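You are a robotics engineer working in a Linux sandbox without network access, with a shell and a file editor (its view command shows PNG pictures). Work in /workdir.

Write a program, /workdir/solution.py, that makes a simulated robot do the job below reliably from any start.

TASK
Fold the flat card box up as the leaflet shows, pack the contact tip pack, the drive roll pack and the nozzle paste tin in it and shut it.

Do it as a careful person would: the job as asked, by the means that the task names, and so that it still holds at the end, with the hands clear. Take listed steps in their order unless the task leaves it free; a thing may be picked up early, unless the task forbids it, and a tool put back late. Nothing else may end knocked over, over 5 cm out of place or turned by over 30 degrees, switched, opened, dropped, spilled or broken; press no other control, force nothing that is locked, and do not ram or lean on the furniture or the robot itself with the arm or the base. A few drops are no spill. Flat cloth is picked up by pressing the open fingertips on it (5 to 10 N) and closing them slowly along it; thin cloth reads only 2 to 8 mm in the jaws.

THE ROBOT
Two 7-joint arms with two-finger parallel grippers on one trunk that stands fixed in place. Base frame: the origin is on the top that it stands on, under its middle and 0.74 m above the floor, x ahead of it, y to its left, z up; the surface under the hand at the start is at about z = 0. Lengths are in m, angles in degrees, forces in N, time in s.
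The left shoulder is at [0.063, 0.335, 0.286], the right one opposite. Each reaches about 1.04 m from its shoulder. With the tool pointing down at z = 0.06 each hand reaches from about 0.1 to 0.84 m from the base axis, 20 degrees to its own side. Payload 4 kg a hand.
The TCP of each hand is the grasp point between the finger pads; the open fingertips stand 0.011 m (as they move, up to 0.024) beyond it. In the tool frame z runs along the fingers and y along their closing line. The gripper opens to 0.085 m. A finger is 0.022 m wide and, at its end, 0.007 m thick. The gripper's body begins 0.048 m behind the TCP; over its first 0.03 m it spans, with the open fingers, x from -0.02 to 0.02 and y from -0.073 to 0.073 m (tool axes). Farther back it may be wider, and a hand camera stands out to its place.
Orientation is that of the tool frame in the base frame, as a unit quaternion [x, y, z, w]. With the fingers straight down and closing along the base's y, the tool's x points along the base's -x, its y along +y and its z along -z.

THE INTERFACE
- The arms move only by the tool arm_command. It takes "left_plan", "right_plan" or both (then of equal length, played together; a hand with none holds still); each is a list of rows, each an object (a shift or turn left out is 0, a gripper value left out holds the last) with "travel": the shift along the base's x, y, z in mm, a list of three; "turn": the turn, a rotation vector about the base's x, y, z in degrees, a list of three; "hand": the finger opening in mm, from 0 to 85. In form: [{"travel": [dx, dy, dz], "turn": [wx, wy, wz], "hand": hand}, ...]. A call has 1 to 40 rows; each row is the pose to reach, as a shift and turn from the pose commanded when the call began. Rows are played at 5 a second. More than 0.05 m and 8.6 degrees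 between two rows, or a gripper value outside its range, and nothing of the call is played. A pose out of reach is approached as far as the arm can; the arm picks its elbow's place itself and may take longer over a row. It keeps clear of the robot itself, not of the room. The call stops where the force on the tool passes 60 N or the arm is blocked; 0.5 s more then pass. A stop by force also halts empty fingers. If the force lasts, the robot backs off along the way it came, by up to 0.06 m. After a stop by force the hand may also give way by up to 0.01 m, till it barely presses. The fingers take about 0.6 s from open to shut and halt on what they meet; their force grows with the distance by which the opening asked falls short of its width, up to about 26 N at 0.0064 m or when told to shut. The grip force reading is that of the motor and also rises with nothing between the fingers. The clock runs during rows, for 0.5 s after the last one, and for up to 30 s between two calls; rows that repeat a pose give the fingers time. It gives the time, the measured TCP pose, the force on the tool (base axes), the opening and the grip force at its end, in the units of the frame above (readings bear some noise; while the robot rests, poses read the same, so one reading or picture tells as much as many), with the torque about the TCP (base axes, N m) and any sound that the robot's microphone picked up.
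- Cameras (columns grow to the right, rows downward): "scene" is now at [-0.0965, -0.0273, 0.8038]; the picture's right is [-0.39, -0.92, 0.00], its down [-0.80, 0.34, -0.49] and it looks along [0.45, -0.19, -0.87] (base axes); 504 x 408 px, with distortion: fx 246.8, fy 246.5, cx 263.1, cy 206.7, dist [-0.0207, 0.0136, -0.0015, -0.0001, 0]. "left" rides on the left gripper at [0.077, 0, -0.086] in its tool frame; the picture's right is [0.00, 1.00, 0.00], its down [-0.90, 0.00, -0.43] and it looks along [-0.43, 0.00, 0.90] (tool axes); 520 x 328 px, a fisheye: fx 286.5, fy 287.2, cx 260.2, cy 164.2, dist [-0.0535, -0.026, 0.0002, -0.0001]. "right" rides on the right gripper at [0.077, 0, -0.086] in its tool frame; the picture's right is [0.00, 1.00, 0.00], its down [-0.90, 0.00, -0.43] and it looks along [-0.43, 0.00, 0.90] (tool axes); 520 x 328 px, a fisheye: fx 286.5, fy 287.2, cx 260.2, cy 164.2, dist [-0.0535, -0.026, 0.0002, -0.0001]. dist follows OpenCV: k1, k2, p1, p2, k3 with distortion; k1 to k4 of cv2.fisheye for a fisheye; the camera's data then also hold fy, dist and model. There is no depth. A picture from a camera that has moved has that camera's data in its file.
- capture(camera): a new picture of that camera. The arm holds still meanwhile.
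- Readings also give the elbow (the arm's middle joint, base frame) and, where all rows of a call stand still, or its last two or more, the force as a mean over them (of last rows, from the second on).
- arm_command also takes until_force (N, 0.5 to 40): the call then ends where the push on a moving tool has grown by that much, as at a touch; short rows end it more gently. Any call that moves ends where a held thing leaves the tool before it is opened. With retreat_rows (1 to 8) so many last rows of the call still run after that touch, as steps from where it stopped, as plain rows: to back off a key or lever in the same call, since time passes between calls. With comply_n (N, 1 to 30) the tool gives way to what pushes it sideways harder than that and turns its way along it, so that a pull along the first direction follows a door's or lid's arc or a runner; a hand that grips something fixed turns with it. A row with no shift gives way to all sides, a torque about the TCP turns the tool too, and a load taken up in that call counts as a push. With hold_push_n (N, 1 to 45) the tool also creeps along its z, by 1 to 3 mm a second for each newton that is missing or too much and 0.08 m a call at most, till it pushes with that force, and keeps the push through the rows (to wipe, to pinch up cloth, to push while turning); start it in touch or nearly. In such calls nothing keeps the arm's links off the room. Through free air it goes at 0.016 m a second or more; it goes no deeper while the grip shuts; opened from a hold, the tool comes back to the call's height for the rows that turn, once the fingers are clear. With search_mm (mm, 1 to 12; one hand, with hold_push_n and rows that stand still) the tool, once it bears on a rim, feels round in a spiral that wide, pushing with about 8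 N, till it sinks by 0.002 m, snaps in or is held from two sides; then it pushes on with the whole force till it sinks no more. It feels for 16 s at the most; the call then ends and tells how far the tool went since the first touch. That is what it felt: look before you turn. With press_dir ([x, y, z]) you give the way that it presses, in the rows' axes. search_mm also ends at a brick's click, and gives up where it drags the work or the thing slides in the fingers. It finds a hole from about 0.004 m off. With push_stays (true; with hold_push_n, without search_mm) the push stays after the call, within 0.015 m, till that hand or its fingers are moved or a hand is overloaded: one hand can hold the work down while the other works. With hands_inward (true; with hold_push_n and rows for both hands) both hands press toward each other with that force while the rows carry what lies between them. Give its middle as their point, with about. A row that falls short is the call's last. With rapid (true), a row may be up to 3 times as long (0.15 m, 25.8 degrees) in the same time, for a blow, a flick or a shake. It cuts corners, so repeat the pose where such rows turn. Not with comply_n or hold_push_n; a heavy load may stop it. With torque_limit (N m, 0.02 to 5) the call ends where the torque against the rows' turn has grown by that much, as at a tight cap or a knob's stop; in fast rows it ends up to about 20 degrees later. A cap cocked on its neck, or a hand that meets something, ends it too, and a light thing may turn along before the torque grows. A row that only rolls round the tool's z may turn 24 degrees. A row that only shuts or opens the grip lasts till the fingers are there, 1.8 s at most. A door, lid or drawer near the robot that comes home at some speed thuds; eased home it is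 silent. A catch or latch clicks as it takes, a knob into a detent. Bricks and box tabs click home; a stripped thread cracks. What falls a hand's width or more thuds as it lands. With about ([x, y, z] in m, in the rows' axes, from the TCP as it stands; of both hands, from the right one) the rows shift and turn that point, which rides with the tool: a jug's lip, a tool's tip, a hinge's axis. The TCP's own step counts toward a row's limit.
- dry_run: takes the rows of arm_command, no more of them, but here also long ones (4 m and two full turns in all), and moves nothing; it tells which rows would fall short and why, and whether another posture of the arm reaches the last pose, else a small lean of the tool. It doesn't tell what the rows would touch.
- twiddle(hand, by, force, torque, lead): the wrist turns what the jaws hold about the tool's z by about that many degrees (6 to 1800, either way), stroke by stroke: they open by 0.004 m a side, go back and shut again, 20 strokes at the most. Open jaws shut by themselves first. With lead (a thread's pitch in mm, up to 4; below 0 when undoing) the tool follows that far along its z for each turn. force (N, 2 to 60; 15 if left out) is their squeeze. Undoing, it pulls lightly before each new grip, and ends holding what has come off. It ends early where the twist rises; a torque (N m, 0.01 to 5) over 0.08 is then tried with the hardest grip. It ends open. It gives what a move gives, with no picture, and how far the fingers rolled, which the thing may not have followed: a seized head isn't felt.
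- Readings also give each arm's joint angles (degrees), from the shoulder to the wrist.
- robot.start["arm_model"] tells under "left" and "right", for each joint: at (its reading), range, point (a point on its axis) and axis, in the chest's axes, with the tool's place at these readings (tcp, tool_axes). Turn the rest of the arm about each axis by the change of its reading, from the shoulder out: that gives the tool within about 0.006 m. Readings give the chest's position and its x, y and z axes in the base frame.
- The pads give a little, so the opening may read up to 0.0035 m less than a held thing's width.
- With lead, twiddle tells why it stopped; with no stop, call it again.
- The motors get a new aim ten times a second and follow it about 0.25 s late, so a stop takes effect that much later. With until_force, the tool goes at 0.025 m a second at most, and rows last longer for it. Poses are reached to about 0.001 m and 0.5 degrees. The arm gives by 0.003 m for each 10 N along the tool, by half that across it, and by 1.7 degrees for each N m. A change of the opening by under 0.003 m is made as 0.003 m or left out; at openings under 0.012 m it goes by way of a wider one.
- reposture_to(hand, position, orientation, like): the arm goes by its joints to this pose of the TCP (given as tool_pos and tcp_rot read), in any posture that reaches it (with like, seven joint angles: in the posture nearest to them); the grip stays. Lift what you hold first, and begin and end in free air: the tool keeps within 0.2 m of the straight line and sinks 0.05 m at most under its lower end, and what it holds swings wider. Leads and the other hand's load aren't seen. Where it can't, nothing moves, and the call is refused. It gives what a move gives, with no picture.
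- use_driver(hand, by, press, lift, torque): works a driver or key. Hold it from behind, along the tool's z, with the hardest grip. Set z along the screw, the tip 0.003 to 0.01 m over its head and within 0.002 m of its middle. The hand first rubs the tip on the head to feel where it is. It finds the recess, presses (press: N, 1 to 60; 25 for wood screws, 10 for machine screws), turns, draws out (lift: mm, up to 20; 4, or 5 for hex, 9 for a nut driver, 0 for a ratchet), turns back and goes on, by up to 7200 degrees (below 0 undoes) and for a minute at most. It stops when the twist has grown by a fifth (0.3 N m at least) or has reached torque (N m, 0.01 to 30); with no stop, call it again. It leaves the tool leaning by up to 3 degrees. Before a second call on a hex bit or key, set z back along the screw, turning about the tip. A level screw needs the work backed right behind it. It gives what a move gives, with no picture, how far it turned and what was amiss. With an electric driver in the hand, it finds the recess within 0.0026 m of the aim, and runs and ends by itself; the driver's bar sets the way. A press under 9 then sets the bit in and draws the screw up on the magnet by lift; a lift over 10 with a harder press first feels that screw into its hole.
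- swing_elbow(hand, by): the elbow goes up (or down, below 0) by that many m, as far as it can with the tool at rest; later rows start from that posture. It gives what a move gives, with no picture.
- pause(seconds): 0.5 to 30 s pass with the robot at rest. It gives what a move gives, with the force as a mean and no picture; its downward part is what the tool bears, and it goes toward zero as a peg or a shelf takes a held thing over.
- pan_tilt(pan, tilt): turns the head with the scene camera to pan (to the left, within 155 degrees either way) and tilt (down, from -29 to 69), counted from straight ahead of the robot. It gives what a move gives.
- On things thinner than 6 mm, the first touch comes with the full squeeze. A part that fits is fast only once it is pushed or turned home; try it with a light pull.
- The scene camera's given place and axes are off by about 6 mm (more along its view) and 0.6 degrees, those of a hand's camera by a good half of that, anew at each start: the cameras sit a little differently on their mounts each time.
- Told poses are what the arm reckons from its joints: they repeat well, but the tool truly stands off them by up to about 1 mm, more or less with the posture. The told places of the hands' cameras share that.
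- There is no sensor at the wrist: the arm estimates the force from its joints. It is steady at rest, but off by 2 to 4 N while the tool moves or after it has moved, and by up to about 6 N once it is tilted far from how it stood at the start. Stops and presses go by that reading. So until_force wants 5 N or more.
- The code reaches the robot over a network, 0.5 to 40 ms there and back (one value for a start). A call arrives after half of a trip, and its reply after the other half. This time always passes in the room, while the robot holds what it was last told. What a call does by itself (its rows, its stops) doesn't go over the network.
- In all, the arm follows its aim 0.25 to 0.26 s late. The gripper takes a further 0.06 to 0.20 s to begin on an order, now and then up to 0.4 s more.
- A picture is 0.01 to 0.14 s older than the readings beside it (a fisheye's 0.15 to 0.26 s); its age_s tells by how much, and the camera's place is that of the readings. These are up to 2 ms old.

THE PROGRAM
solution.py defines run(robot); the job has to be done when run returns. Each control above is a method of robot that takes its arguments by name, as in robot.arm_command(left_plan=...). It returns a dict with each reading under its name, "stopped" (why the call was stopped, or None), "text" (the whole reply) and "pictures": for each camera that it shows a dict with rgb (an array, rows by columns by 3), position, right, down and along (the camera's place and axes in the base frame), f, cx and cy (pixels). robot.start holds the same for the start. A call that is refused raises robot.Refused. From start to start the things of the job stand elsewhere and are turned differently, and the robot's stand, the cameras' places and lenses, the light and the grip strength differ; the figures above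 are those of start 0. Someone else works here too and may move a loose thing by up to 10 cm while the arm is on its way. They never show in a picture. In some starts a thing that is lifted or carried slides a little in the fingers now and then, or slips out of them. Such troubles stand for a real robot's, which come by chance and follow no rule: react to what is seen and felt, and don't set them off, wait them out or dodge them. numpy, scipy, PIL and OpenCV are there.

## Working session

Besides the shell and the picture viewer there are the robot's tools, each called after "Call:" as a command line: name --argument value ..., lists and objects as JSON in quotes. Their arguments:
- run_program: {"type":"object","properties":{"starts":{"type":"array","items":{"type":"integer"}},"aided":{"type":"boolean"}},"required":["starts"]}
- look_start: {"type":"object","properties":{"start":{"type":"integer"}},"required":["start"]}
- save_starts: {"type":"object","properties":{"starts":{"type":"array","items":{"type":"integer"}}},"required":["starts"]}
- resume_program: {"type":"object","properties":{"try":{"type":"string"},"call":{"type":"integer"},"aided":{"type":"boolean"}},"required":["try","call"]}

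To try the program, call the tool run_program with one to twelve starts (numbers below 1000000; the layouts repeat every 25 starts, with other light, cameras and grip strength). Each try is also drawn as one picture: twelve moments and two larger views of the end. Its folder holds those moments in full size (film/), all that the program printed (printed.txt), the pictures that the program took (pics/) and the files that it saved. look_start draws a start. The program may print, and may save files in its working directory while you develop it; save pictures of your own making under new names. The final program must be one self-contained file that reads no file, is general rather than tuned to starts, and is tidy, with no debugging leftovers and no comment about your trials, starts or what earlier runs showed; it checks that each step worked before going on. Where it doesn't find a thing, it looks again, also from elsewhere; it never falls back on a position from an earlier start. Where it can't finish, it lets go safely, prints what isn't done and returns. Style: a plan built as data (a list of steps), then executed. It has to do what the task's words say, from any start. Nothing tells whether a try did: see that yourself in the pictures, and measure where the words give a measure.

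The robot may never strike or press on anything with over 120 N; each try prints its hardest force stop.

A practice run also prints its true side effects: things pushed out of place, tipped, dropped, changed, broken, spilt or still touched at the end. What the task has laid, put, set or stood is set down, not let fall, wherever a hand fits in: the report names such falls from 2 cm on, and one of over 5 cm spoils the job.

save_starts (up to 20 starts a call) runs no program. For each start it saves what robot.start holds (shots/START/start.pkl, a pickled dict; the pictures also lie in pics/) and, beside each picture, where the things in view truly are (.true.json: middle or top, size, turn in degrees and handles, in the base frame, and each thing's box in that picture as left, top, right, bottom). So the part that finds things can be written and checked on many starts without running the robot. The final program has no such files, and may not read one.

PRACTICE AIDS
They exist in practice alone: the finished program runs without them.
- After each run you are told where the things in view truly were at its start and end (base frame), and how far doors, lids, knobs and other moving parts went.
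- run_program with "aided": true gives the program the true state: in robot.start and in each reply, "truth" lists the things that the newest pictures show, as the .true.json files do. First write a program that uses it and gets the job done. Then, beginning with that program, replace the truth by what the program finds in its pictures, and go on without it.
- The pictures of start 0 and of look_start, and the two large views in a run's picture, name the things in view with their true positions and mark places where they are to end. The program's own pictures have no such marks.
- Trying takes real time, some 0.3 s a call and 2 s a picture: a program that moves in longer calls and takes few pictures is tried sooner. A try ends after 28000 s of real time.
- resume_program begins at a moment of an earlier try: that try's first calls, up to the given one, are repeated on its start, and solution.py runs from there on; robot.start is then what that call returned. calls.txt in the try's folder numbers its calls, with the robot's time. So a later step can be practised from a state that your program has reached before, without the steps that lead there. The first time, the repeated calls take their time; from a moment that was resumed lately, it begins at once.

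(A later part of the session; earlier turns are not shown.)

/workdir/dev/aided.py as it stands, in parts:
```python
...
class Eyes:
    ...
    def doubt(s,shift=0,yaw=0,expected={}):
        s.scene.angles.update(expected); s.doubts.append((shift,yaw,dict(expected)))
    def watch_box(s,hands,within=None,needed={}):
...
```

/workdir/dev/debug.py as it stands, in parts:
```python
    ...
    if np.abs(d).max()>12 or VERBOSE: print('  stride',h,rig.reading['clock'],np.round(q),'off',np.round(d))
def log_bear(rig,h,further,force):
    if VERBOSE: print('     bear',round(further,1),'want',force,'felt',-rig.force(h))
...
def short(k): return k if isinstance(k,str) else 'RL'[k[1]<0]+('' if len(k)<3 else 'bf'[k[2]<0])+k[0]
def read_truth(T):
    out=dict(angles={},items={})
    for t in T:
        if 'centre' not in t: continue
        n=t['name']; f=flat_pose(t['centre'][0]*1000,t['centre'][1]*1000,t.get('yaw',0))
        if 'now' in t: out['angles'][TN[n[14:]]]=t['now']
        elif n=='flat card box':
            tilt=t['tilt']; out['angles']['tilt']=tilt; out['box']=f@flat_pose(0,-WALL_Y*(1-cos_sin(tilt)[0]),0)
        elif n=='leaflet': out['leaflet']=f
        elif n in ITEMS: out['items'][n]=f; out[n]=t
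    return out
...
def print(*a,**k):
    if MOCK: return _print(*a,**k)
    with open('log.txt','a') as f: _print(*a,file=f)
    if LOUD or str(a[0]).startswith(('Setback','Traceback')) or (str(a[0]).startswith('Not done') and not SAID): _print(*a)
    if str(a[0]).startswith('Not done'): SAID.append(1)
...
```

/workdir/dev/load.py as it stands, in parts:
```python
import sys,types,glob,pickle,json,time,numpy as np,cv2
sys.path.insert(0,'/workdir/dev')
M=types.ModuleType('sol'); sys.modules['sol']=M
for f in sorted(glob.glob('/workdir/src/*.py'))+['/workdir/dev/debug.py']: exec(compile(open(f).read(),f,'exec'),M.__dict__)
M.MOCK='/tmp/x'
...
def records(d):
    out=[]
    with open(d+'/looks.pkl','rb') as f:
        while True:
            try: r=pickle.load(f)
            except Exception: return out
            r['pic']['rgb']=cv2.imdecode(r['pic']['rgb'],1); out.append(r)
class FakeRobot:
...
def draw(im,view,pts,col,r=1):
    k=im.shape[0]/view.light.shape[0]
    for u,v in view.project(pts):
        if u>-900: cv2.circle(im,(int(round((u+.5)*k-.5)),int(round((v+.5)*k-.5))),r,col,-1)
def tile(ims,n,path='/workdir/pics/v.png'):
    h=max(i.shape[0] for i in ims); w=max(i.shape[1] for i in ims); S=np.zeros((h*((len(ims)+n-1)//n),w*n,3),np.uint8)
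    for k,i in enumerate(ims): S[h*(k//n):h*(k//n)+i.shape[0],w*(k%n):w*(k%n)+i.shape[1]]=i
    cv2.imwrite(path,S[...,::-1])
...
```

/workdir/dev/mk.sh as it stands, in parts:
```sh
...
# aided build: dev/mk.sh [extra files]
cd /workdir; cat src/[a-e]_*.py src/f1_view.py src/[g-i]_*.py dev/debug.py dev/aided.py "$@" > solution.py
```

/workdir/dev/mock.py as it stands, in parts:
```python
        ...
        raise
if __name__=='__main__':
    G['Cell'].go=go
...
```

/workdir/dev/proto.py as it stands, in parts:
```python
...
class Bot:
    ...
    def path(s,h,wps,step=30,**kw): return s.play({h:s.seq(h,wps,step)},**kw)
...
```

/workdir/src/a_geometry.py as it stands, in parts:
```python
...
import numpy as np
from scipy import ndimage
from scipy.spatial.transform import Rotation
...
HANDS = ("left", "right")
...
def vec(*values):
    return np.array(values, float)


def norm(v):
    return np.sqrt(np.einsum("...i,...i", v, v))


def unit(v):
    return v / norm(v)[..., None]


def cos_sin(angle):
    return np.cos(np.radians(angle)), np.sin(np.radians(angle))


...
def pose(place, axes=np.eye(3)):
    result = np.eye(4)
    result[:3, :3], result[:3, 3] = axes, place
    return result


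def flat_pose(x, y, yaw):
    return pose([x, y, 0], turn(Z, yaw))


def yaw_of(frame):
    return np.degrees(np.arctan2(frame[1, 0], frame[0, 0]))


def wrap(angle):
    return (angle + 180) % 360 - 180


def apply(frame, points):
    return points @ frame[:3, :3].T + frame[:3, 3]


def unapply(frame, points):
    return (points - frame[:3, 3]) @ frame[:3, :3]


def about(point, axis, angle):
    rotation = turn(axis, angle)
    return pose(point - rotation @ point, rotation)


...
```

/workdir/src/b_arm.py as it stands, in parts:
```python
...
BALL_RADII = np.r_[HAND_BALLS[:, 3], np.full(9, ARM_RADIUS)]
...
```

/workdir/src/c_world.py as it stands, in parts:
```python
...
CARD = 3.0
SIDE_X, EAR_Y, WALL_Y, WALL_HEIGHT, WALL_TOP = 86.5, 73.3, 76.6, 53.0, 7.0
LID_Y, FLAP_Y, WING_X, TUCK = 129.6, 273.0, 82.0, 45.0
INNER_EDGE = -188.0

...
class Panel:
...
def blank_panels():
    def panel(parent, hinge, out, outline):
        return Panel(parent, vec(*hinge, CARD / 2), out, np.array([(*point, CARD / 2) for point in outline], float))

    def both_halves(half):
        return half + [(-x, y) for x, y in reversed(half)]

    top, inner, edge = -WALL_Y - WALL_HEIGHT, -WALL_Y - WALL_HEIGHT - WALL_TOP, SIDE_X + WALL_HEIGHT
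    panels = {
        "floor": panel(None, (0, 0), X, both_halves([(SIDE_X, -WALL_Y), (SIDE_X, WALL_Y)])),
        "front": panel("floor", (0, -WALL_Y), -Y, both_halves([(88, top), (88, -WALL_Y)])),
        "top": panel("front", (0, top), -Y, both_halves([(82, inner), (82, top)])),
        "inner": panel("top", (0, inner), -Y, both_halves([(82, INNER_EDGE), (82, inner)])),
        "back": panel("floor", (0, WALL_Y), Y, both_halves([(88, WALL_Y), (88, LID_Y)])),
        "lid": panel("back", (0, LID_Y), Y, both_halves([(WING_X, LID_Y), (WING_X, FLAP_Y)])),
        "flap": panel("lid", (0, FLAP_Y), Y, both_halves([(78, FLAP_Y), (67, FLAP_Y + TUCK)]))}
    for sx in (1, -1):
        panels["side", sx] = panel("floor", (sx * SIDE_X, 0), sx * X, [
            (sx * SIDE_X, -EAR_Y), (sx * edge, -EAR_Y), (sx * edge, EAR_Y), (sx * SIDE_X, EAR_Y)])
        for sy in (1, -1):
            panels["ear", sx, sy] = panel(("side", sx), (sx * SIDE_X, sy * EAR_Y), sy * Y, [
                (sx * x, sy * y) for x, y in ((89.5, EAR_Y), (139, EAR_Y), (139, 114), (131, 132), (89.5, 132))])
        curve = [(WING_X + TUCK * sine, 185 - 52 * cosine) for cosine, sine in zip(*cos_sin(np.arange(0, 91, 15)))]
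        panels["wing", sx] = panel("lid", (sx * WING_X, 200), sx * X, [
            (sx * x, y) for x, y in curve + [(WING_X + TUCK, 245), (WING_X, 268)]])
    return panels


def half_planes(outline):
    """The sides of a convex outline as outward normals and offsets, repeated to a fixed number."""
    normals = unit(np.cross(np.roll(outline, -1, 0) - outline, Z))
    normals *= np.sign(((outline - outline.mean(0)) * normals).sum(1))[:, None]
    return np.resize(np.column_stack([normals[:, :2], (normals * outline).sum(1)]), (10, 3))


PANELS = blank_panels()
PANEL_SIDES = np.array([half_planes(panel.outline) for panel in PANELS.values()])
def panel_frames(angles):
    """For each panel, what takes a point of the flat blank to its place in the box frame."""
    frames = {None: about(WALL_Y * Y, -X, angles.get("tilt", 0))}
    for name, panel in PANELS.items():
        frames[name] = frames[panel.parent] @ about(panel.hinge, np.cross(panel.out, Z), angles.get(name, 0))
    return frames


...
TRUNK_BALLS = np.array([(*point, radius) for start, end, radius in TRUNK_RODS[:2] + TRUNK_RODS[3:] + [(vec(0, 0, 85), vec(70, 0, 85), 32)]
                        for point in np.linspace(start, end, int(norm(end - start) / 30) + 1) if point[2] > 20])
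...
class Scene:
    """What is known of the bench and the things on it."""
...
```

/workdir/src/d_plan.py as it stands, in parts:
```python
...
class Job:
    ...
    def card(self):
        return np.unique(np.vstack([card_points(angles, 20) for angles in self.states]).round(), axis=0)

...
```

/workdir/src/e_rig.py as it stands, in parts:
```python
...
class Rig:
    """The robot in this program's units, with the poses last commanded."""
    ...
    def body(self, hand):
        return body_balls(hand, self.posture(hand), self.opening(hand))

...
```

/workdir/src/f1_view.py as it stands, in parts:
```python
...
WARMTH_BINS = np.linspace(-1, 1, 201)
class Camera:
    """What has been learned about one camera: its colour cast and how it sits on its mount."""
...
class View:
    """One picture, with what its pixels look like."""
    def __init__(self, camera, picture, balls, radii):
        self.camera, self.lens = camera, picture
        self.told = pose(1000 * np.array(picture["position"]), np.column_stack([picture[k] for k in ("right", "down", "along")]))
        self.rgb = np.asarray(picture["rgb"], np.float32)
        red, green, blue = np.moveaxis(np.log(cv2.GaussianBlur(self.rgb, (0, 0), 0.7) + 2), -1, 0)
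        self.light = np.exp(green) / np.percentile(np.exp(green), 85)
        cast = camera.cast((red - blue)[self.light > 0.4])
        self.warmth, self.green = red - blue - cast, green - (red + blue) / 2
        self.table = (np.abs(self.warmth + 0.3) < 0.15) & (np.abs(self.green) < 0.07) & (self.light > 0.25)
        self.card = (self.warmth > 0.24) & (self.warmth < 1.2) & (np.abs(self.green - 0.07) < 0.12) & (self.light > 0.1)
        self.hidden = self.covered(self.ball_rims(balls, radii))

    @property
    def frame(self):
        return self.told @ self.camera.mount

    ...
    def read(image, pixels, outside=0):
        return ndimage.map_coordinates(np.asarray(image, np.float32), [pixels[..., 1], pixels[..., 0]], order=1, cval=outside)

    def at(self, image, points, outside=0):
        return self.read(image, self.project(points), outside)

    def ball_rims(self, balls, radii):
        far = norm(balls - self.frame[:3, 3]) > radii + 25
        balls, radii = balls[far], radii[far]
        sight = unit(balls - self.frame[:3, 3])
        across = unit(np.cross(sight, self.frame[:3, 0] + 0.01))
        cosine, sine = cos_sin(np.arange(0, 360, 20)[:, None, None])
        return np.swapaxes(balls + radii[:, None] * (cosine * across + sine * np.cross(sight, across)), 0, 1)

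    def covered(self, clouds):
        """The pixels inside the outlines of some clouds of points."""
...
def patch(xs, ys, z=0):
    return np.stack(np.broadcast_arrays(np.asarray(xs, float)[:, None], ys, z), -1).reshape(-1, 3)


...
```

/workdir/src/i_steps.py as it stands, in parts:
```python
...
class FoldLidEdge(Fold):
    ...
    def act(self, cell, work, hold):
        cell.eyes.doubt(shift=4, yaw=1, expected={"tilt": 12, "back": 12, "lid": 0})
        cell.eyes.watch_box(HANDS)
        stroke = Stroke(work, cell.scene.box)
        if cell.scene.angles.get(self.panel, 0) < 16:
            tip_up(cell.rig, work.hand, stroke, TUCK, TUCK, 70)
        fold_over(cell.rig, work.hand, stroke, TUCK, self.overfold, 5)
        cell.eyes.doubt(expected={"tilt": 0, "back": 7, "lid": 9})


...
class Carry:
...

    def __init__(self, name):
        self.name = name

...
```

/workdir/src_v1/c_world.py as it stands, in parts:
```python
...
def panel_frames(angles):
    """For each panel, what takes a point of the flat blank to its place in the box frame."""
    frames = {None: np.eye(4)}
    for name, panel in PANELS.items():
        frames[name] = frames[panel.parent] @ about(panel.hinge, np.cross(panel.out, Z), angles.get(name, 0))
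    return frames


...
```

```bash
cd /workdir && cat > dev/sub.py <<'E'
def sub(p,*pairs):
    p='/workdir/'+p; s=open(p).read()
    for a,b in pairs:
        assert a in s,(p,a); s=s.replace(a,b)
    open(p,'w').write(s)
def cut(p,a,b,new):
    p='/workdir/'+p; s=open(p).read(); i=s.index(a); j=s.index(b,i+1) if b else len(s)
    open(p,'w').write(s[:i]+new+s[j:])
E
cat > src/f2_outline.py <<'E'


# ---------------------------------------------------------------- fitting the box to pictures

CREASES = list(PANELS)[1:]


def ancestry(name):
    return [name] + ancestry(PANELS[name].parent) if name else []


def rim_samples(spacing):
    """Points along the outlines of the flat panels, the outlines' directions there and the panels' numbers."""
    samples = [(a + (k + 0.5) / count * (b - a), unit(b - a), number)
               for number, panel in enumerate(PANELS.values()) for a, b in zip(panel.outline, np.roll(panel.outline, -1, 0))
               for count in [round(norm(b - a) / spacing)] for k in range(count)]
    return [np.array(column) for column in zip(*samples)]


RIM_POINTS, RIM_DIRECTIONS, RIM_PANELS = rim_samples(10)
RIM_CREASES = np.array([[crease in ancestry(name) for crease in CREASES] for name in PANELS])[RIM_PANELS]
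HINGE_POINTS = np.array([PANELS[name].hinge for name in CREASES])
HINGE_AXES = np.array([np.cross(PANELS[name].out, Z) for name in CREASES])


def rotated(frames, vectors):
    return np.einsum("nij,nj->ni", frames[:, :3, :3], vectors)


def depth_behind(frames, eye, points):
    """How far beyond each point its line of sight first meets a panel."""
    eyes = (eye - frames[:, None, :3, 3]) @ frames[:, :3, :3]
    rays = (points - eye) @ frames[:, :3, :3]
    share = (CARD / 2 - eyes[..., 2]) / (rays[..., 2] + 1e-9)
    spots = eyes[..., :2] + share[..., None] * rays[..., :2]
    inside = (PANEL_SIDES[..., :2] @ np.swapaxes(spots, 1, 2) < PANEL_SIDES[..., 2:]).all(1)
    return (np.where(inside & (share > 0), share, np.inf).min(0) - 1) * norm(points - eye)


class Outline:
    """The edges that a box of this place and shape would show in a view."""

    def __init__(self, view, box, angles):
        self.view, self.box, eye = view, box, view.frame[:3, 3]
        self.frames = box @ np.array([frame for name, frame in panel_frames(angles).items() if name])
        points = rotated(self.frames[RIM_PANELS], RIM_POINTS) + self.frames[RIM_PANELS, :3, 3]
        samples = np.flatnonzero(view.at(view.kind, points))
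        across = unit(np.cross(rotated(self.frames[RIM_PANELS[samples]], RIM_DIRECTIONS[samples]), points[samples] - eye))
        self.samples, self.across = np.tile(samples, 2), np.vstack([across, -across])
        facing = np.abs((self.across * self.frames[RIM_PANELS[self.samples], :3, 2]).sum(1, keepdims=True))
        self.points = points[self.samples] + CARD / 2 * facing * self.across
        self.pixel = norm(self.points - eye) / view.lens["f"]
        self.margin = 1.5 + 1.3 * self.pixel
        self.drop = depth_behind(self.frames, eye, self.points + self.margin[:, None] * self.across)
        self.free = np.isinf(self.drop)

    def profiles(self, image, offsets, chosen=slice(None)):
        """What the image holds at these offsets [edge point, n] across the edges."""
        return self.view.at(image, self.points[chosen, None] + offsets[..., None] * self.across[chosen, None])

    def matches(self):
        """For each edge point, from -1 where the picture contradicts it to 1 where it shows the edge."""
        inner, outer = self.profiles(self.view.kind, self.margin[:, None] * vec(-1, 1)).T
        matches = np.where(self.free, np.minimum(inner, -outer), np.minimum(inner, 0))
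        step = ~self.free & (self.drop > 8) & (inner > 0.5) & (outer > 0.5)
        contrast = np.ptp(self.profiles(self.view.shade, self.margin[step, None] * np.linspace(-1.2, 0.6, 5), step), axis=1)
        matches[step] = np.clip((contrast - 0.15) / 0.15, -0.7, 1)
        return matches

    def levers(self):
        """How far each edge point moves across itself for a unit change of the box's place, its angles and the camera's mount."""
        camera, points, across = self.view.frame, self.points, self.across
        hinges = rotated(self.frames[1:], HINGE_POINTS) + self.frames[1:, :3, 3]
        folds = (np.cross(points[:, None] - hinges, across[:, None]) * rotated(self.frames[1:], HINGE_AXES)).sum(-1)
        return np.column_stack([across[:, :2], np.radians(np.cross(points - self.box[:3, 3], across)[:, 2]),
                                np.radians(folds) * RIM_CREASES[self.samples], -across @ camera[:3, :3],
                                -np.radians(np.cross(points - camera[:3, 3], across) @ camera[:3, :3])])

    def misses(self, reach):
        """The points of the silhouette near which card gives way to table, and how far outside them it does."""
        chosen = np.flatnonzero(self.free)
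        offsets = reach[chosen, None] * np.linspace(-1, 1, 41)
        warmth = self.profiles(self.view.warmth, offsets, chosen) - 0.13
        crossing = (warmth[:, :-1] > 0) & (warmth[:, 1:] <= 0)
        share = warmth[:, :-1] / np.where(crossing, -np.diff(warmth), np.inf)
        found = np.where(crossing, offsets[:, :-1] + share * np.diff(offsets), 999)
        found = found[np.arange(len(found)), np.abs(found).argmin(1)]
        chosen, found = chosen[found < 999], found[found < 999]
        inner, outer = self.profiles(self.view.kind, found[:, None] + self.margin[chosen, None] * vec(-1, 1), chosen).T
        clean = (inner > 0.5) & (outer < -0.5)
        return chosen[clean], found[clean]


def agreement(views, box, angles):
    return sum(Outline(view, box, angles).matches().sum() for view in views)


def silhouette_match(views, box, angles):
    """The share of the box's silhouette that is where it should be, of all that can be checked."""
    matches = np.concatenate([outline.matches()[outline.free] for outline in (Outline(view, box, angles) for view in views)])
    return (matches > 0.3).sum() / ((np.abs(matches) > 0.3).sum() + 3)


def scan_crease(views, box, angles, name, expected):
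    """The angle of one crease that agrees best with the views, and by how much it beats clearly different ones."""
    trials = np.arange(-75 if name[0] == "ear" else 0, 136, 3.)
    scores = np.array([agreement(views, box, {**angles, name: angle}) for angle in trials])
    scores = ndimage.gaussian_filter1d(scores, 0.6, mode="nearest")
    best = np.argmax(scores - np.abs(trials - expected) / 40)
    return trials[best], scores[best] - scores[np.abs(trials - trials[best]) > 13].max()


class Tracker:
    """An iterated Kalman filter for the box's place, its crease angles and how the cameras sit on their mounts."""
    MOUNT_ERRORS = {"scene": (6, 0.6), "left": (3, 0.35), "right": (3, 0.35)}
    PICTURE_ERRORS = np.repeat((0.5, 0.08), 3)
    BOX = 3 + len(CREASES)

    def __init__(self, scene):
        self.scene = scene
        self.cameras = {name: Camera(self.BOX + 6 * k + np.arange(6)) for k, name in enumerate(self.MOUNT_ERRORS)}
        self.spread = np.diag(np.r_[np.full(self.BOX, 0.1), np.repeat(list(self.MOUNT_ERRORS.values()), 3)] ** 2)

    def doubt_place(self, shift, yaw):
        self.spread[:3, :3] += np.diag(vec(shift, shift, yaw) ** 2)

    def doubt_angle(self, name, error, afresh=False):
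        k = 3 + CREASES.index(name)
        if afresh:
            self.spread[k], self.spread[:, k] = 0, 0
        self.spread[k, k] += error ** 2

    def place_error(self):
        return np.sqrt(np.diag(self.spread)[:3] @ vec(1, 1, 4))

    def update(self, views):
        """Fits all to the silhouettes. Keeps the fit only if it matches them, and tells whether it does."""
        scene, size = self.scene, len(self.spread)
        prior = linalg.block_diag(self.spread, np.diag(np.tile(self.PICTURE_ERRORS, len(views)) ** 2))
        spread, change, mounts = prior, np.zeros(len(prior)), {camera: camera.mount for camera in self.cameras.values()}
        box, angles = scene.box, scene.angles
        for narrowing in (1, 0.7, 0.45, 0.25, 0.1, 0, 0):
            information = np.linalg.inv(prior)
            pull = -information @ change
            for k, view in enumerate(views):
                outline, columns = Outline(view, box, angles), np.r_[:self.BOX, view.camera.columns, size + 6 * k + np.arange(6)]
                levers = np.zeros((len(outline.points), len(prior)))
                levers[:, columns] = outline.levers()[:, np.r_[:self.BOX + 6, -6:0]]
                unsure = np.sqrt(((levers @ (spread + narrowing ** 2 * prior)) * levers).sum(1))
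                chosen, misses = outline.misses(outline.margin + 2.5 * unsure)
                levers, noise = levers[chosen], np.hypot(0.5, 0.4 * outline.pixel[chosen])
                misses = misses - levers[:, size:] @ change[size:]
                weights = 1 / (noise ** 2 * (1 + len(chosen) / 25) * (1 + (misses / (1.5 * noise + unsure[chosen])) ** 2) ** 2)
                information = information + levers.T * weights @ levers
                pull += levers.T @ (weights * misses)
            spread = np.linalg.inv(information)
            change += spread @ pull
            box = pose([*change[:2], 0]) @ scene.box @ flat_pose(0, 0, change[2])
            angles = {name: scene.angles.get(name, 0) + step for name, step in zip(CREASES, change[3:])}
            for camera, mount in mounts.items():
                shift, spin = change[camera.columns].reshape(2, 3)
                camera.mount = mount @ pose(shift, Rotation.from_rotvec(np.radians(spin)).as_matrix())
        match = silhouette_match(views, box, angles)
        log_fit(self, match, change)
        if match < 0.75:
            for camera, mount in mounts.items():
                camera.mount = mount
            return False
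        scene.box, scene.angles, self.spread = box, angles, spread[:size, :size]
        return True
E
python - <<'E'
import sys; sys.path.insert(0,'/workdir/dev')
from sub import *
sub('src/a_geometry.py',("from scipy import ndimage","from scipy import linalg, ndimage"))
sub('src/c_world.py',('frames = {None: about(WALL_Y * Y, -X, angles.get("tilt", 0))}','frames = {None: np.eye(4)}'))
sub('src/i_steps.py',('''        cell.eyes.doubt(shift=4, yaw=1, expected={"tilt": 12, "back": 12, "lid": 0})
        cell.eyes.watch_box(HANDS)
''',''),('''        cell.eyes.doubt(expected={"tilt": 0, "back": 7, "lid": 9})
''',''))
sub('src/f1_view.py',('''    def __init__(self, name):
        self.name, self.mount, self.votes = name, np.eye(4), np.zeros(len(WARMTH_BINS) - 1)''','''    def __init__(self, columns):
        self.columns, self.mount, self.votes = columns, np.eye(4), np.zeros(len(WARMTH_BINS) - 1)'''),
('''        self.light = np.exp(green) / np.percentile(np.exp(green), 85)
''','''        self.shade, self.light = green, np.exp(green) / np.percentile(np.exp(green), 85)
'''),
('''        self.hidden = self.covered(self.ball_rims(balls, radii))
''','''        self.hidden = self.covered(self.ball_rims(balls, radii))
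        self.kind = (self.card.astype(np.float32) - self.table) * ~self.hidden
'''))
sub('dev/debug.py',("tilt=t['tilt']; out['angles']['tilt']=tilt; out['box']","tilt=t['tilt']; out['tilt']=tilt; out['box']"),("def log_bear(","def log_fit(tr,match,change): tr.match=match\ndef log_bear("))
E
cat > dev/t_track.py <<'E'
"""Replays logged looks through the tracker."""
import sys; sys.path.insert(0,'/workdir/dev')
from load import *
from itertools import groupby
def mkview(tr,r):
    rig=Rig(FakeRobot(r['reading'])); keep=np.ones(len(BALL_RADII),bool); B=[];Rr=[]
    for h in HANDS:
        k=keep.copy()
        if h==r['cam']: k[10:20]=False
        B.append(rig.body(h)[k]); Rr.append(BALL_RADII[k])
    return View(tr.cameras[r['cam']],r['pic'],np.vstack(B+[TRUNK_BALLS[:,:3]]),np.concatenate(Rr+[TRUNK_BALLS[:,3]])+3)
def overlay(v,sc):
    im=np.ascontiguousarray(v.rgb.astype(np.uint8)); im[v.hidden]//=2; o=Outline(v,sc.box,sc.angles); m=o.matches()
    draw(im,v,o.points[m>.3],(0,255,0)); draw(im,v,o.points[m<-.3],(255,0,0)); return im
def replay(d,verbose=True,show=()):
    R=records(d); sc=Scene(); tr=Tracker(sc); rng=np.random.default_rng(1); last=None; loose=set(); errs=[]; ims=[]; TA={}
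    for r in R:
        if r['kind']=='survey': mkview(tr,r)
    for n,g in groupby([r for r in R if r['kind'][0] in('box','extra')],key=lambda r:r['n']):
        g=list(g); r=g[0]; T=read_truth(sum([x['truth'] for x in g],[])); TA.update(T['angles'])
        if r['kind'][0]!='box' or T.get('tilt',0)>4 or any('tilt' in e and e['tilt'] for _,_,e in r['doubts']): last=T.get('box',last); continue
        V=[mkview(tr,x) for x in g if x['cam']!='scene']; t0=time.time()
        if last is None: sc.box=r['box']@flat_pose(*rng.normal(0,7,2),rng.normal(0,1.2)); tr.doubt_place(12,2.5)
        elif any(s>=10 for s,_,_ in r['doubts']): sc.box=r['box']@np.linalg.inv(last)@sc.box
        exp={}
        for s,y,e in r['doubts']:
            tr.doubt_place(s,y); exp.update({k:v for k,v in e.items() if 'tilt' not in e})
            if s:
                for k in loose: tr.doubt_angle(k,3)
        before=dict(sc.angles); out=[]
        if exp:
            sc.angles={**sc.angles,**exp}
            for k in [k for k in CREASES if k in exp]:
                a,c=scan_crease(V,sc.box,sc.angles,k,exp[k]); sc.angles[k]=a; tr.doubt_angle(k,4,True); loose.add(k); out.append((k,a,c))
        ok=tr.update(V)
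        if 'front' in exp:
            lock={'front':89.5,'top':81.5,'inner':97.5,('side',1):90,('side',-1):90,**{('ear',a,b):90.5 for a in(1,-1) for b in(1,-1)}}
            msg=[f'{short(k)} {a:.0f}>{sc.angles[k]:.0f}({TA.get(k,0):.0f}) c{c:.0f}' for k,a,c in out]
            for k,v in lock.items(): sc.angles[k]=v; tr.doubt_angle(k,.5,True); loose.discard(k)
        else: msg=[f'{short(k)} {a:.0f}>{sc.angles[k]:.0f}({TA.get(k,0):.0f}) c{c:.0f}' for k,a,c in out]
        last=T.get('box',r['box']); e=unapply(last,sc.box[:3,3])[:2]; ey=wrap(yaw_of(sc.box)-yaw_of(last))
        if 'box' in T: errs.append(norm(e))
        if verbose or not ok or ('box' in T and norm(e)>2.5) or any(abs(sc.angles[k]-TA.get(k,0))>6 or c<3 for k,a,c in out if k!='inner'):
            print(n,len(V),'ok' if ok else 'LOST',f'{tr.match:.2f} sd {tr.place_error():.1f} err',e,f'{ey:.1f}','' if 'box' in T else '?',*msg,f'{time.time()-t0:.1f}s')
        if n in show: ims+=[overlay(v,sc) for v in V]
    print(d,'mean err',np.mean(errs).round(2),'max',np.max(errs).round(1),[tr.cameras[h].mount[:3,3] for h in HANDS])
    if ims: tile(ims,3)
if __name__=='__main__':
    if sys.argv[1]=='-q':
        for d in sys.argv[2:]: replay(d,False)
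    else: replay(sys.argv[1],True,list(map(int,sys.argv[2:])))
E
OMP_NUM_THREADS=1 python dev/t_track.py runs/068_start3 1 2 6 14 20
```

```text
1 1 ok 0.84 sd 5.0 err [ 0.7 -0.4] 0.4  0.0s
2 1 ok 0.86 sd 1.1 err [1.2 0.7] 0.5  0.0s
3 1 ok 0.80 sd 1.0 err [0.8 0.7] 0.2  0.0s
4 1 LOST 0.71 sd 1.0 err [0.8 0.7] 0.2  0.0s
5 2 ok 0.75 sd 0.8 err [0.5 1.2] 0.3  0.1s
6 2 ok 0.82 sd 1.3 err [ 0.7 -0.7] 0.4  Rside 93>92(94) c24 Rbear -27>-27(-42) c0 Rfear -39>-41(-42) c18 1.0s
7 1 ok 0.75 sd 1.1 err [ 0.9 -0.8] 0.3  0.0s
8 1 ok 0.94 sd 1.4 err [1.6 0.8] 0.3  0.0s
9 2 ok 0.94 sd 0.8 err [0.6 0.8] -0.0  0.1s
10 2 ok 0.94 sd 1.0 err [ 0.7 -0.6] -0.3  Lside 96>96(94) c33 Lbear -42>-44(-42) c3 Lfear -33>-33(-42) c0 1.2s
11 2 ok 0.84 sd 0.7 err [ 0.2 -0.1] -0.2  0.1s
12 2 ok 0.79 sd 1.0 err [-3.3 -0.2] -0.3  Lbear 93>93(92) c7 0.4s
13 1 LOST 0.28 sd 1.0 err [-3.3 -0.2] -0.3  0.0s
14 1 ok 0.83 sd 1.5 err [ 3.  -1.7] -0.2  0.0s
15 2 ok 0.82 sd 0.7 err [ 1.6 -1.1] -0.5  0.1s
16 2 ok 0.81 sd 1.0 err [ 0.6 -0.5] -0.8  Lfear 93>93(92) c8 0.3s
17 2 ok 0.87 sd 0.7 err [ 0.5 -0.8] -0.8  0.1s
18 2 ok 0.88 sd 0.9 err [2.4 1.6] -0.6  Rfear 96>87(92) c12 0.5s
19 1 LOST 0.72 sd 0.9 err [2.4 1.6] -0.6  0.0s
20 1 ok 0.95 sd 1.1 err [ 3.  -0.1] -0.1  0.0s
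21 2 ok 0.79 sd 0.7 err [1.6 0.5] -0.0  0.1s
22 2 ok 0.83 sd 0.9 err [ 2.1 -0.1] -0.1  Rbear 93>94(92) c10 0.5s
23 2 ok 0.97 sd 0.6 err [ 1.7 -0.1] -0.1  0.1s
24 2 ok 0.84 sd 0.8 err [-0.  -1.7] 0.0  front 90>93(90) c65 top 69>68(82) c5 inner 99>99(98) c1 0.9s
25 1 ok 0.88 sd 0.6 err [ 0.1 -1.7] 0.1  0.1s
26 1 ok 0.84 sd 1.0 err [ 1.  -3.1] 0.2  0.1s
27 2 LOST 0.74 sd 1.0 err [ 1.  -3.1] 0.2  0.1s
28 2 ok 0.84 sd 0.9 err [-0.1  0.3] 0.3  back 3>5(6) c55 lid 9>11(9) c56 flap 45>43(42) c21 0.9s
29 2 ok 0.78 sd 0.7 err [-0.  1.] 0.2  0.1s
31 2 ok 0.88 sd 1.1 err [1.2 1.8] 0.3  Lwing 96>95(94) c19 0.3s
32 2 LOST 0.72 sd 1.1 err [1.2 1.8] 0.3  0.1s
34 2 ok 0.78 sd 1.1 err [1.  2.2] 0.5  flap 72>66(67) c16 0.3s
35 2 ok 0.86 sd 0.7 err [0.8 1.7] 0.2  0.1s
37 2 ok 0.92 sd 1.1 err [-0.7  1.4] -0.5  Rwing 93>93(93) c19 0.3s
38 1 LOST 0.65 sd 1.1 err [-0.7  1.4] -0.5  0.0s
39 1 ok 0.94 sd 1.0 err [ 1.5 -3.1] -0.1  0.0s
41 1 LOST 0.53 sd 1.0 err [ 1.5 -3.1] -0.1  0.0s
42 1 LOST 0.37 sd 1.0 err [ 1.5 -3.1] -0.1  0.0s
44 1 LOST 0.63 sd 1.0 err [ 1.5 -3.1] -0.1  0.0s
45 1 ok 0.75 sd 0.7 err [ 1.2 -2.2] -0.1  0.0s
47 1 LOST 0.61 sd 0.7 err [ 1.2 -2.2] -0.1  0.0s
48 1 ok 0.79 sd 0.6 err [ 0.9 -2. ] -0.0  0.0s
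49 1 ok 0.91 sd 0.6 err [ 0.8 -2.3] -0.1  0.0s
50 1 ok 0.88 sd 1.0 err [ 2.4 -2.2] 0.2  0.0s
51 2 ok 0.95 sd 0.7 err [ 1.7 -1.4] 0.3  0.0s
52 2 ok 0.83 sd 0.8 err [ 1.  -0.1] 0.2  back 87>88(88) c77 lid 117>120(94) c11 flap 87>86(62) c8 0.8s
runs/068_start3 mean err 2.01 max 3.4 [array([ 1.4, -0.1,  5.2]), array([-3.7,  0.6, -1.1])]
```

View /workdir/pics/v.png

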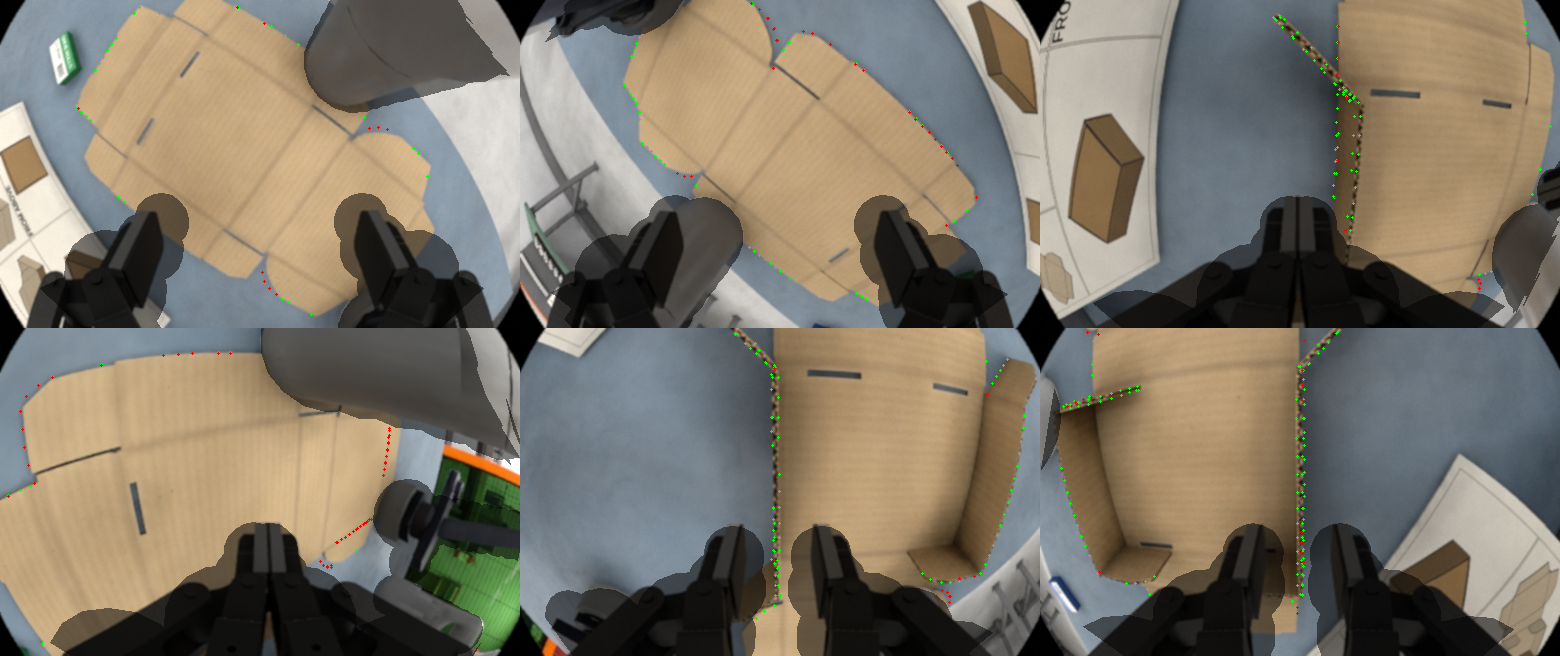

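```bash
cd /workdir && python - <<'E'
import sys; sys.path.insert(0,'/workdir/dev')
from sub import *
sub('src/f2_outline.py',("samples = np.flatnonzero(view.at(view.kind, points))","samples = np.flatnonzero(view.at(view.shown, points) > 0.9)"))
sub('src/f1_view.py',('''        self.kind = (self.card.astype(np.float32) - self.table) * ~self.hidden
''','''        self.shown = 1 - self.hidden.astype(np.float32)
        self.kind = (self.card.astype(np.float32) - self.table) * self.shown
'''))
E
cat > dev/t_rect.py <<'E'
import sys; sys.path.insert(0,'/workdir/dev')
from t_track import *
k=2.5; xs=np.arange(-150,150,1/k); ys=np.arange(-200,330,1/k); G=patch(xs,ys,2.); acc=0; wsum=0; A=0
for d in sorted(glob.glob('runs/06[78]_*')):
    R=records(d); sc=Scene(); tr=Tracker(sc)
    for r in R[:5]: mkview(tr,r)
    B=[r for r in R if r['kind'][0]=='box' and not any(abs(v)>1 for v in r['angles'].values()) and r['n']<=4]
    sc.box=B[0]['box']; tr.doubt_place(1,.3); V=[mkview(tr,r) for r in B]; ok=tr.update(V); print(d,ok,round(tr.match,2),end='; ')
    for v in V:
        P=apply(sc.box,G); w=v.at(v.shown,P)/norm(P-v.frame[:3,3])**4*1e10
        acc=acc+np.stack([v.at(v.rgb[...,c],P) for c in range(3)],-1)*w[:,None]; wsum=wsum+w; A=A+v.at(v.warmth,P)*w
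im=(acc/(wsum[:,None]+1e-9)).reshape(len(xs),len(ys),3).astype(np.uint8).copy(); W=(A/(wsum+1e-9)).reshape(len(xs),len(ys))
for p in PANELS.values():
    for a,b in zip(p.outline,np.roll(p.outline,-1,0)):
        for q in np.linspace(a,b,int(norm(b-a)/2)+1): im[int(round((q[0]+150)*k)),int(round((q[1]+200)*k))]=(255,0,0)
cv2.imwrite('pics/v.png',im[...,::-1])
print()
for y in list(range(-186,-126,6))+list(range(-126,-70,12))+[0,80,100,112,116,120,124,128,131]+list(range(134,190,5))+[200,220,240,245,250,255,260,265,270,276,290,305,314]:
    c=xs[W[:,int((y+200)*k)]>.13]; print(y,c.min().round(1),c.max().round(1),end=' | ')
print()
for x in (0,20,30,40,50,60,75,95,110,120,128,135):
    print(x,*[ (c.min().round(1),c.max().round(1)) for s in(1,-1) for c in [ys[W[int((s*x+150)*k)]>.13]]],end=' | ')
E
OMP_NUM_THREADS=1 python dev/t_rect.py | sed 's/np.float64//g'
```

```text
runs/067_start0 True 0.85; runs/067_start1 True 0.92; runs/067_start16 True 0.92; runs/067_start21 True 0.92; runs/067_start22 True 0.88; runs/067_start23 True 0.91; runs/067_start4 True 0.91; runs/067_start9 True 0.92; runs/068_start16 True 0.91; runs/068_start2 True 0.92; runs/068_start21 True 0.93; runs/068_start3 True 0.91; runs/068_start5 True 0.87; runs/068_start9 True 0.93; 
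-186 -80.8 80.4 | -180 -81.6 81.2 | -174 -82.0 81.6 | -168 -82.0 82.0 | -162 -82.4 82.4 | -156 -82.8 82.8 | -150 -83.2 83.2 | -144 -83.6 83.6 | -138 -83.6 83.6 | -132 -128.8 128.8 | -126 -132.4 132.0 | -114 -137.6 137.6 | -102 -138.4 138.0 | -90 -138.4 138.0 | -78 -138.0 138.0 | 0 -140.0 140.0 | 80 -138.0 138.0 | 100 -138.4 138.0 | 112 -138.0 137.6 | 116 -136.8 136.4 | 120 -134.8 134.4 | 124 -132.8 132.4 | 128 -130.8 130.4 | 131 -129.2 128.8 | 134 -83.6 83.6 | 139 -93.2 93.2 | 144 -100.4 100.4 | 149 -105.2 105.2 | 154 -109.6 109.6 | 159 -112.8 112.8 | 164 -116.4 116.0 | 169 -119.2 118.8 | 174 -122.0 121.6 | 179 -124.4 124.0 | 184 -126.8 126.4 | 189 -127.6 127.2 | 200 -127.6 127.2 | 220 -127.6 127.2 | 240 -127.6 127.2 | 245 -127.6 127.2 | 250 -124.8 124.4 | 255 -113.6 113.2 | 260 -100.4 100.4 | 265 -88.4 88.0 | 270 -83.2 82.8 | 276 -77.6 76.8 | 290 -73.6 72.8 | 305 -69.6 69.2 | 314 -67.2 66.4 | 
0 ((-188.8), (318.4)) ((-188.8), (318.4)) | 20 ((-188.4), (318.4)) ((-188.4), (318.4)) | 30 ((-189.2), (318.4)) ((-189.2), (318.4)) | 40 ((-191.2), (318.4)) ((-191.6), (318.4)) | 50 ((-191.6), (318.4)) ((-191.6), (318.4)) | 60 ((-191.2), (318.4)) ((-191.6), (318.4)) | 75 ((-188.4), (284.0)) ((-188.4), (284.0)) | 95 ((-134.0), (262.0)) ((-134.0), (262.0)) | 110 ((-134.0), (256.0)) ((-134.0), (256.0)) | 120 ((-134.0), (252.0)) ((-134.0), (252.0)) | 128 ((-132.8), (131.6)) ((-132.8), (132.0)) | 135 ((-121.2), (119.2)) ((-120.4), (119.6)) | 
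```

View /workdir/pics/v.png

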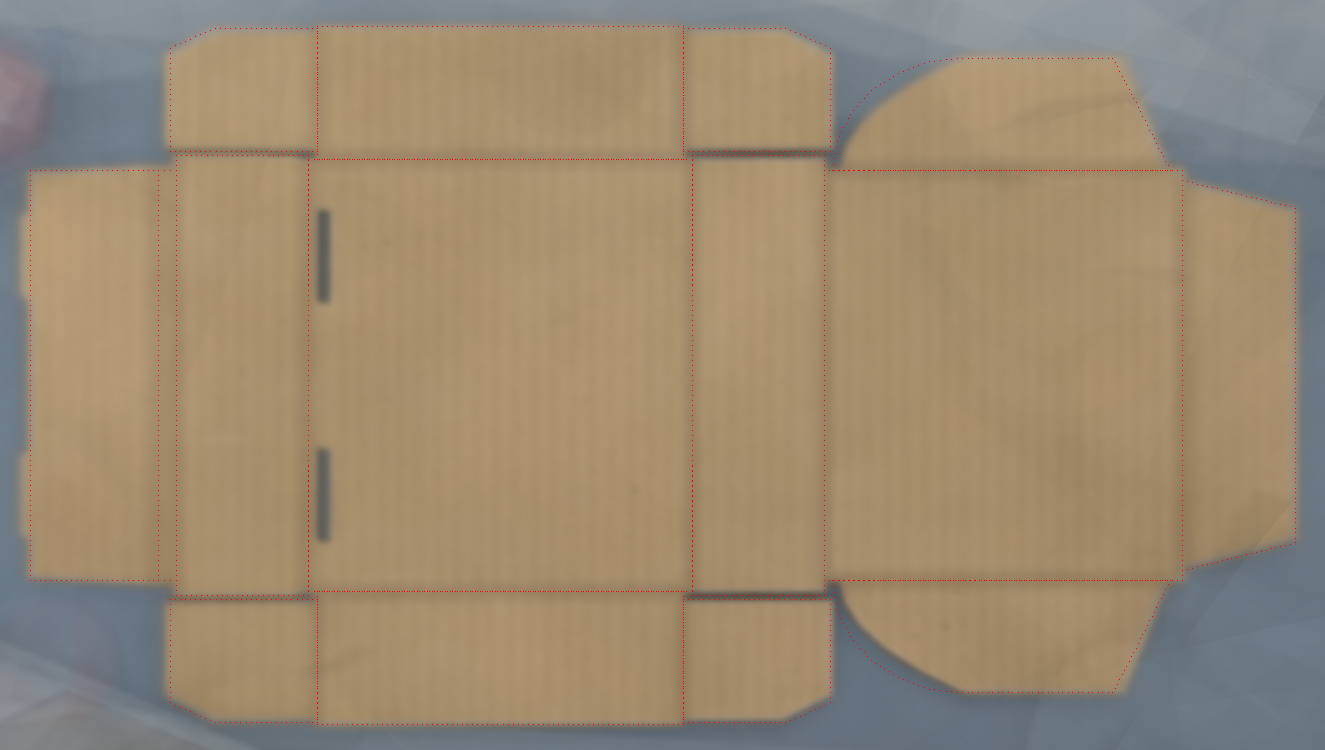

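```bash
cd /workdir && python - <<'E'
import sys; sys.path.insert(0,'/workdir/dev')
from sub import *
sub('src/c_world.py',
("both_halves([(82, inner), (82, top)])","both_halves([(83.2, inner), (83.2, top)])"),
("both_halves([(82, INNER_EDGE), (82, inner)])","both_halves([(80.3, INNER_EDGE), (83.2, inner)])"),
("both_halves([(78, FLAP_Y), (67, FLAP_Y + TUCK)])","both_halves([(77.6, FLAP_Y), (65.5, FLAP_Y + TUCK)])"),
("((89.5, EAR_Y), (139, EAR_Y), (139, 114), (131, 132), (89.5, 132))","((89.5, EAR_Y), (137.7, EAR_Y), (137.7, 113.5), (128, 132.7), (89.5, 132.7))"),
("        curve = [(WING_X + TUCK * sine, 185 - 52 * cosine) for cosine, sine in zip(*cos_sin(np.arange(0, 91, 15)))]\n",""),
("""            (sx * x, y) for x, y in curve + [(WING_X + TUCK, 245), (WING_X, 268)]])""",
"""            (sx * x, y) for x, y in ((82, 135), (97, 141.5), (113, 159), (127, 185), (127, 248.5), (82, 267))])"""),
("(10, 3))","(6, 3))"))
sub('src/f2_outline.py',("RIM_CREASES =","RIM_POINTS[(RIM_POINTS[:, 1] == INNER_EDGE) & (np.abs(np.abs(RIM_POINTS[:, 0]) - 48) < 17), 1] -= TAB\nRIM_CREASES ="))
sub('src/c_world.py',("INNER_EDGE = -188.0","INNER_EDGE, TAB = -188.0, 3.0"))
E
OMP_NUM_THREADS=1 python dev/t_track.py runs/068_start3 6 12 13 26 39 42 52 | cut -c1-150
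```

```text
1 1 ok 0.95 sd 4.8 err [ 0.5 -1.1] 0.5  0.1s
2 1 ok 0.95 sd 1.1 err [1.3 0.1] 0.6  0.0s
3 1 ok 0.95 sd 1.0 err [0.9 0.1] 0.3  0.1s
4 1 ok 0.93 sd 0.8 err [0.6 0.4] 0.3  0.1s
5 2 ok 0.87 sd 0.6 err [0.6 0.5] 0.3  0.1s
6 2 ok 0.87 sd 1.0 err [0.3 0.6] 0.5  Rside 93>92(94) c27 Rbear -27>-27(-42) c0 Rfear -42>-41(-42) c18 1.4s
7 1 ok 0.84 sd 0.9 err [0.5 0.3] 0.4  0.0s
8 1 ok 0.87 sd 1.3 err [0.9 1.1] 0.3  0.0s
9 2 ok 0.93 sd 0.8 err [0.4 1. ] 0.1  0.1s
10 2 ok 0.93 sd 0.9 err [ 0.6 -0.1] -0.2  Lside 96>97(94) c28 Lbear -42>-44(-42) c2 Lfear -36>-36(-42) c-0 1.4s
11 2 ok 0.91 sd 0.6 err [ 0.3 -0. ] -0.3  0.1s
12 2 ok 0.77 sd 1.0 err [-2.3  0.5] -0.6  Lbear 93>93(92) c4 0.6s
13 1 LOST 0.48 sd 1.0 err [-2.3  0.5] -0.6  0.0s
14 1 ok 0.78 sd 1.3 err [ 2.5 -1.5] -0.1  0.0s
15 2 ok 0.92 sd 0.7 err [ 1.3 -0.1] -0.2  0.1s
16 2 ok 0.93 sd 0.9 err [ 0.8 -0.3] -0.5  Lfear 93>93(92) c8 0.5s
17 2 ok 0.93 sd 0.6 err [ 0.5 -0.1] -0.6  0.1s
18 2 ok 0.92 sd 0.9 err [1.7 0.3] -0.4  Rfear 93>88(92) c17 0.5s
19 1 ok 0.87 sd 0.7 err [ 1.7 -0.2] -0.3  0.0s
20 1 ok 0.95 sd 1.1 err [ 2.6 -0.6] -0.2  0.0s
21 2 ok 0.93 sd 0.6 err [1.1 0.1] -0.1  0.1s
22 2 ok 0.95 sd 0.8 err [1. 0.] 0.1  Rbear 90>92(92) c4 0.5s
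23 2 ok 0.93 sd 0.5 err [0.9 0.2] 0.0  0.1s
24 2 ok 0.85 sd 0.8 err [-0.2 -1.7] 0.2  front 90>92(90) c79 top 102>100(82) c3 inner 90>88(98) c12 0.9s
25 1 ok 0.88 sd 0.6 err [-0.  -1.6] 0.2  0.1s
26 1 ok 0.96 sd 1.0 err [ 1.  -1.7] -0.0  0.1s
27 2 ok 0.95 sd 0.6 err [ 0.5 -0.4] -0.0  0.1s
28 2 ok 0.91 sd 0.8 err [0.1 0.3] -0.0  back 6>6(6) c134 lid 9>9(9) c95 flap 45>43(42) c48 1.1s
29 2 ok 0.95 sd 0.6 err [0.1 0.3] 0.1  0.1s
31 2 ok 0.95 sd 1.0 err [0.5 0.5] 0.2  Lwing 96>95(94) c30 0.3s
32 2 ok 0.89 sd 0.8 err [0.5 0.6] 0.1  0.1s
34 2 ok 0.95 sd 0.9 err [-0.2  0.6] -0.0  flap 72>72(67) c22 0.3s
35 2 ok 0.88 sd 0.7 err [-0.2  0.3] -0.1  0.1s
37 2 ok 0.90 sd 1.0 err [-0.8 -0.3] -0.5  Rwing 93>82(93) c20 0.4s
38 1 ok 0.87 sd 0.7 err [-0.4 -0.9] -0.5  0.1s
39 1 ok 0.95 sd 1.0 err [ 1.4 -1.9] 0.1  0.1s
41 1 ok 0.92 sd 0.7 err [ 0.9 -0.8] -0.0  0.0s
42 1 ok 0.89 sd 0.6 err [ 0.8 -0.3] -0.1  0.0s
44 1 ok 0.79 sd 0.5 err [0.8 0. ] -0.1  0.0s
45 1 ok 0.86 sd 0.5 err [ 0.7 -0.1] -0.1  0.0s
47 1 LOST 0.70 sd 0.5 err [ 0.7 -0.1] -0.1  0.0s
48 1 LOST 0.71 sd 0.5 err [ 0.7 -0.1] -0.1  0.0s
49 1 LOST 0.57 sd 0.5 err [ 0.7 -0.1] -0.1  0.1s
50 1 ok 0.88 sd 1.0 err [ 0.8 -1.7] 0.0  0.1s
51 2 ok 0.92 sd 0.7 err [ 0.6 -0.8] 0.2  0.1s
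52 2 ok 0.83 sd 0.8 err [ 0.8 -0.3] 0.1  back 87>88(88) c89 lid 117>114(94) c5 flap 87>87(62) c8 0.6s
runs/068_start3 mean err 1.12 max 2.9 [array([1.4, 0.5, 4.8]), array([-3.9,  1. , -2.5])]
```

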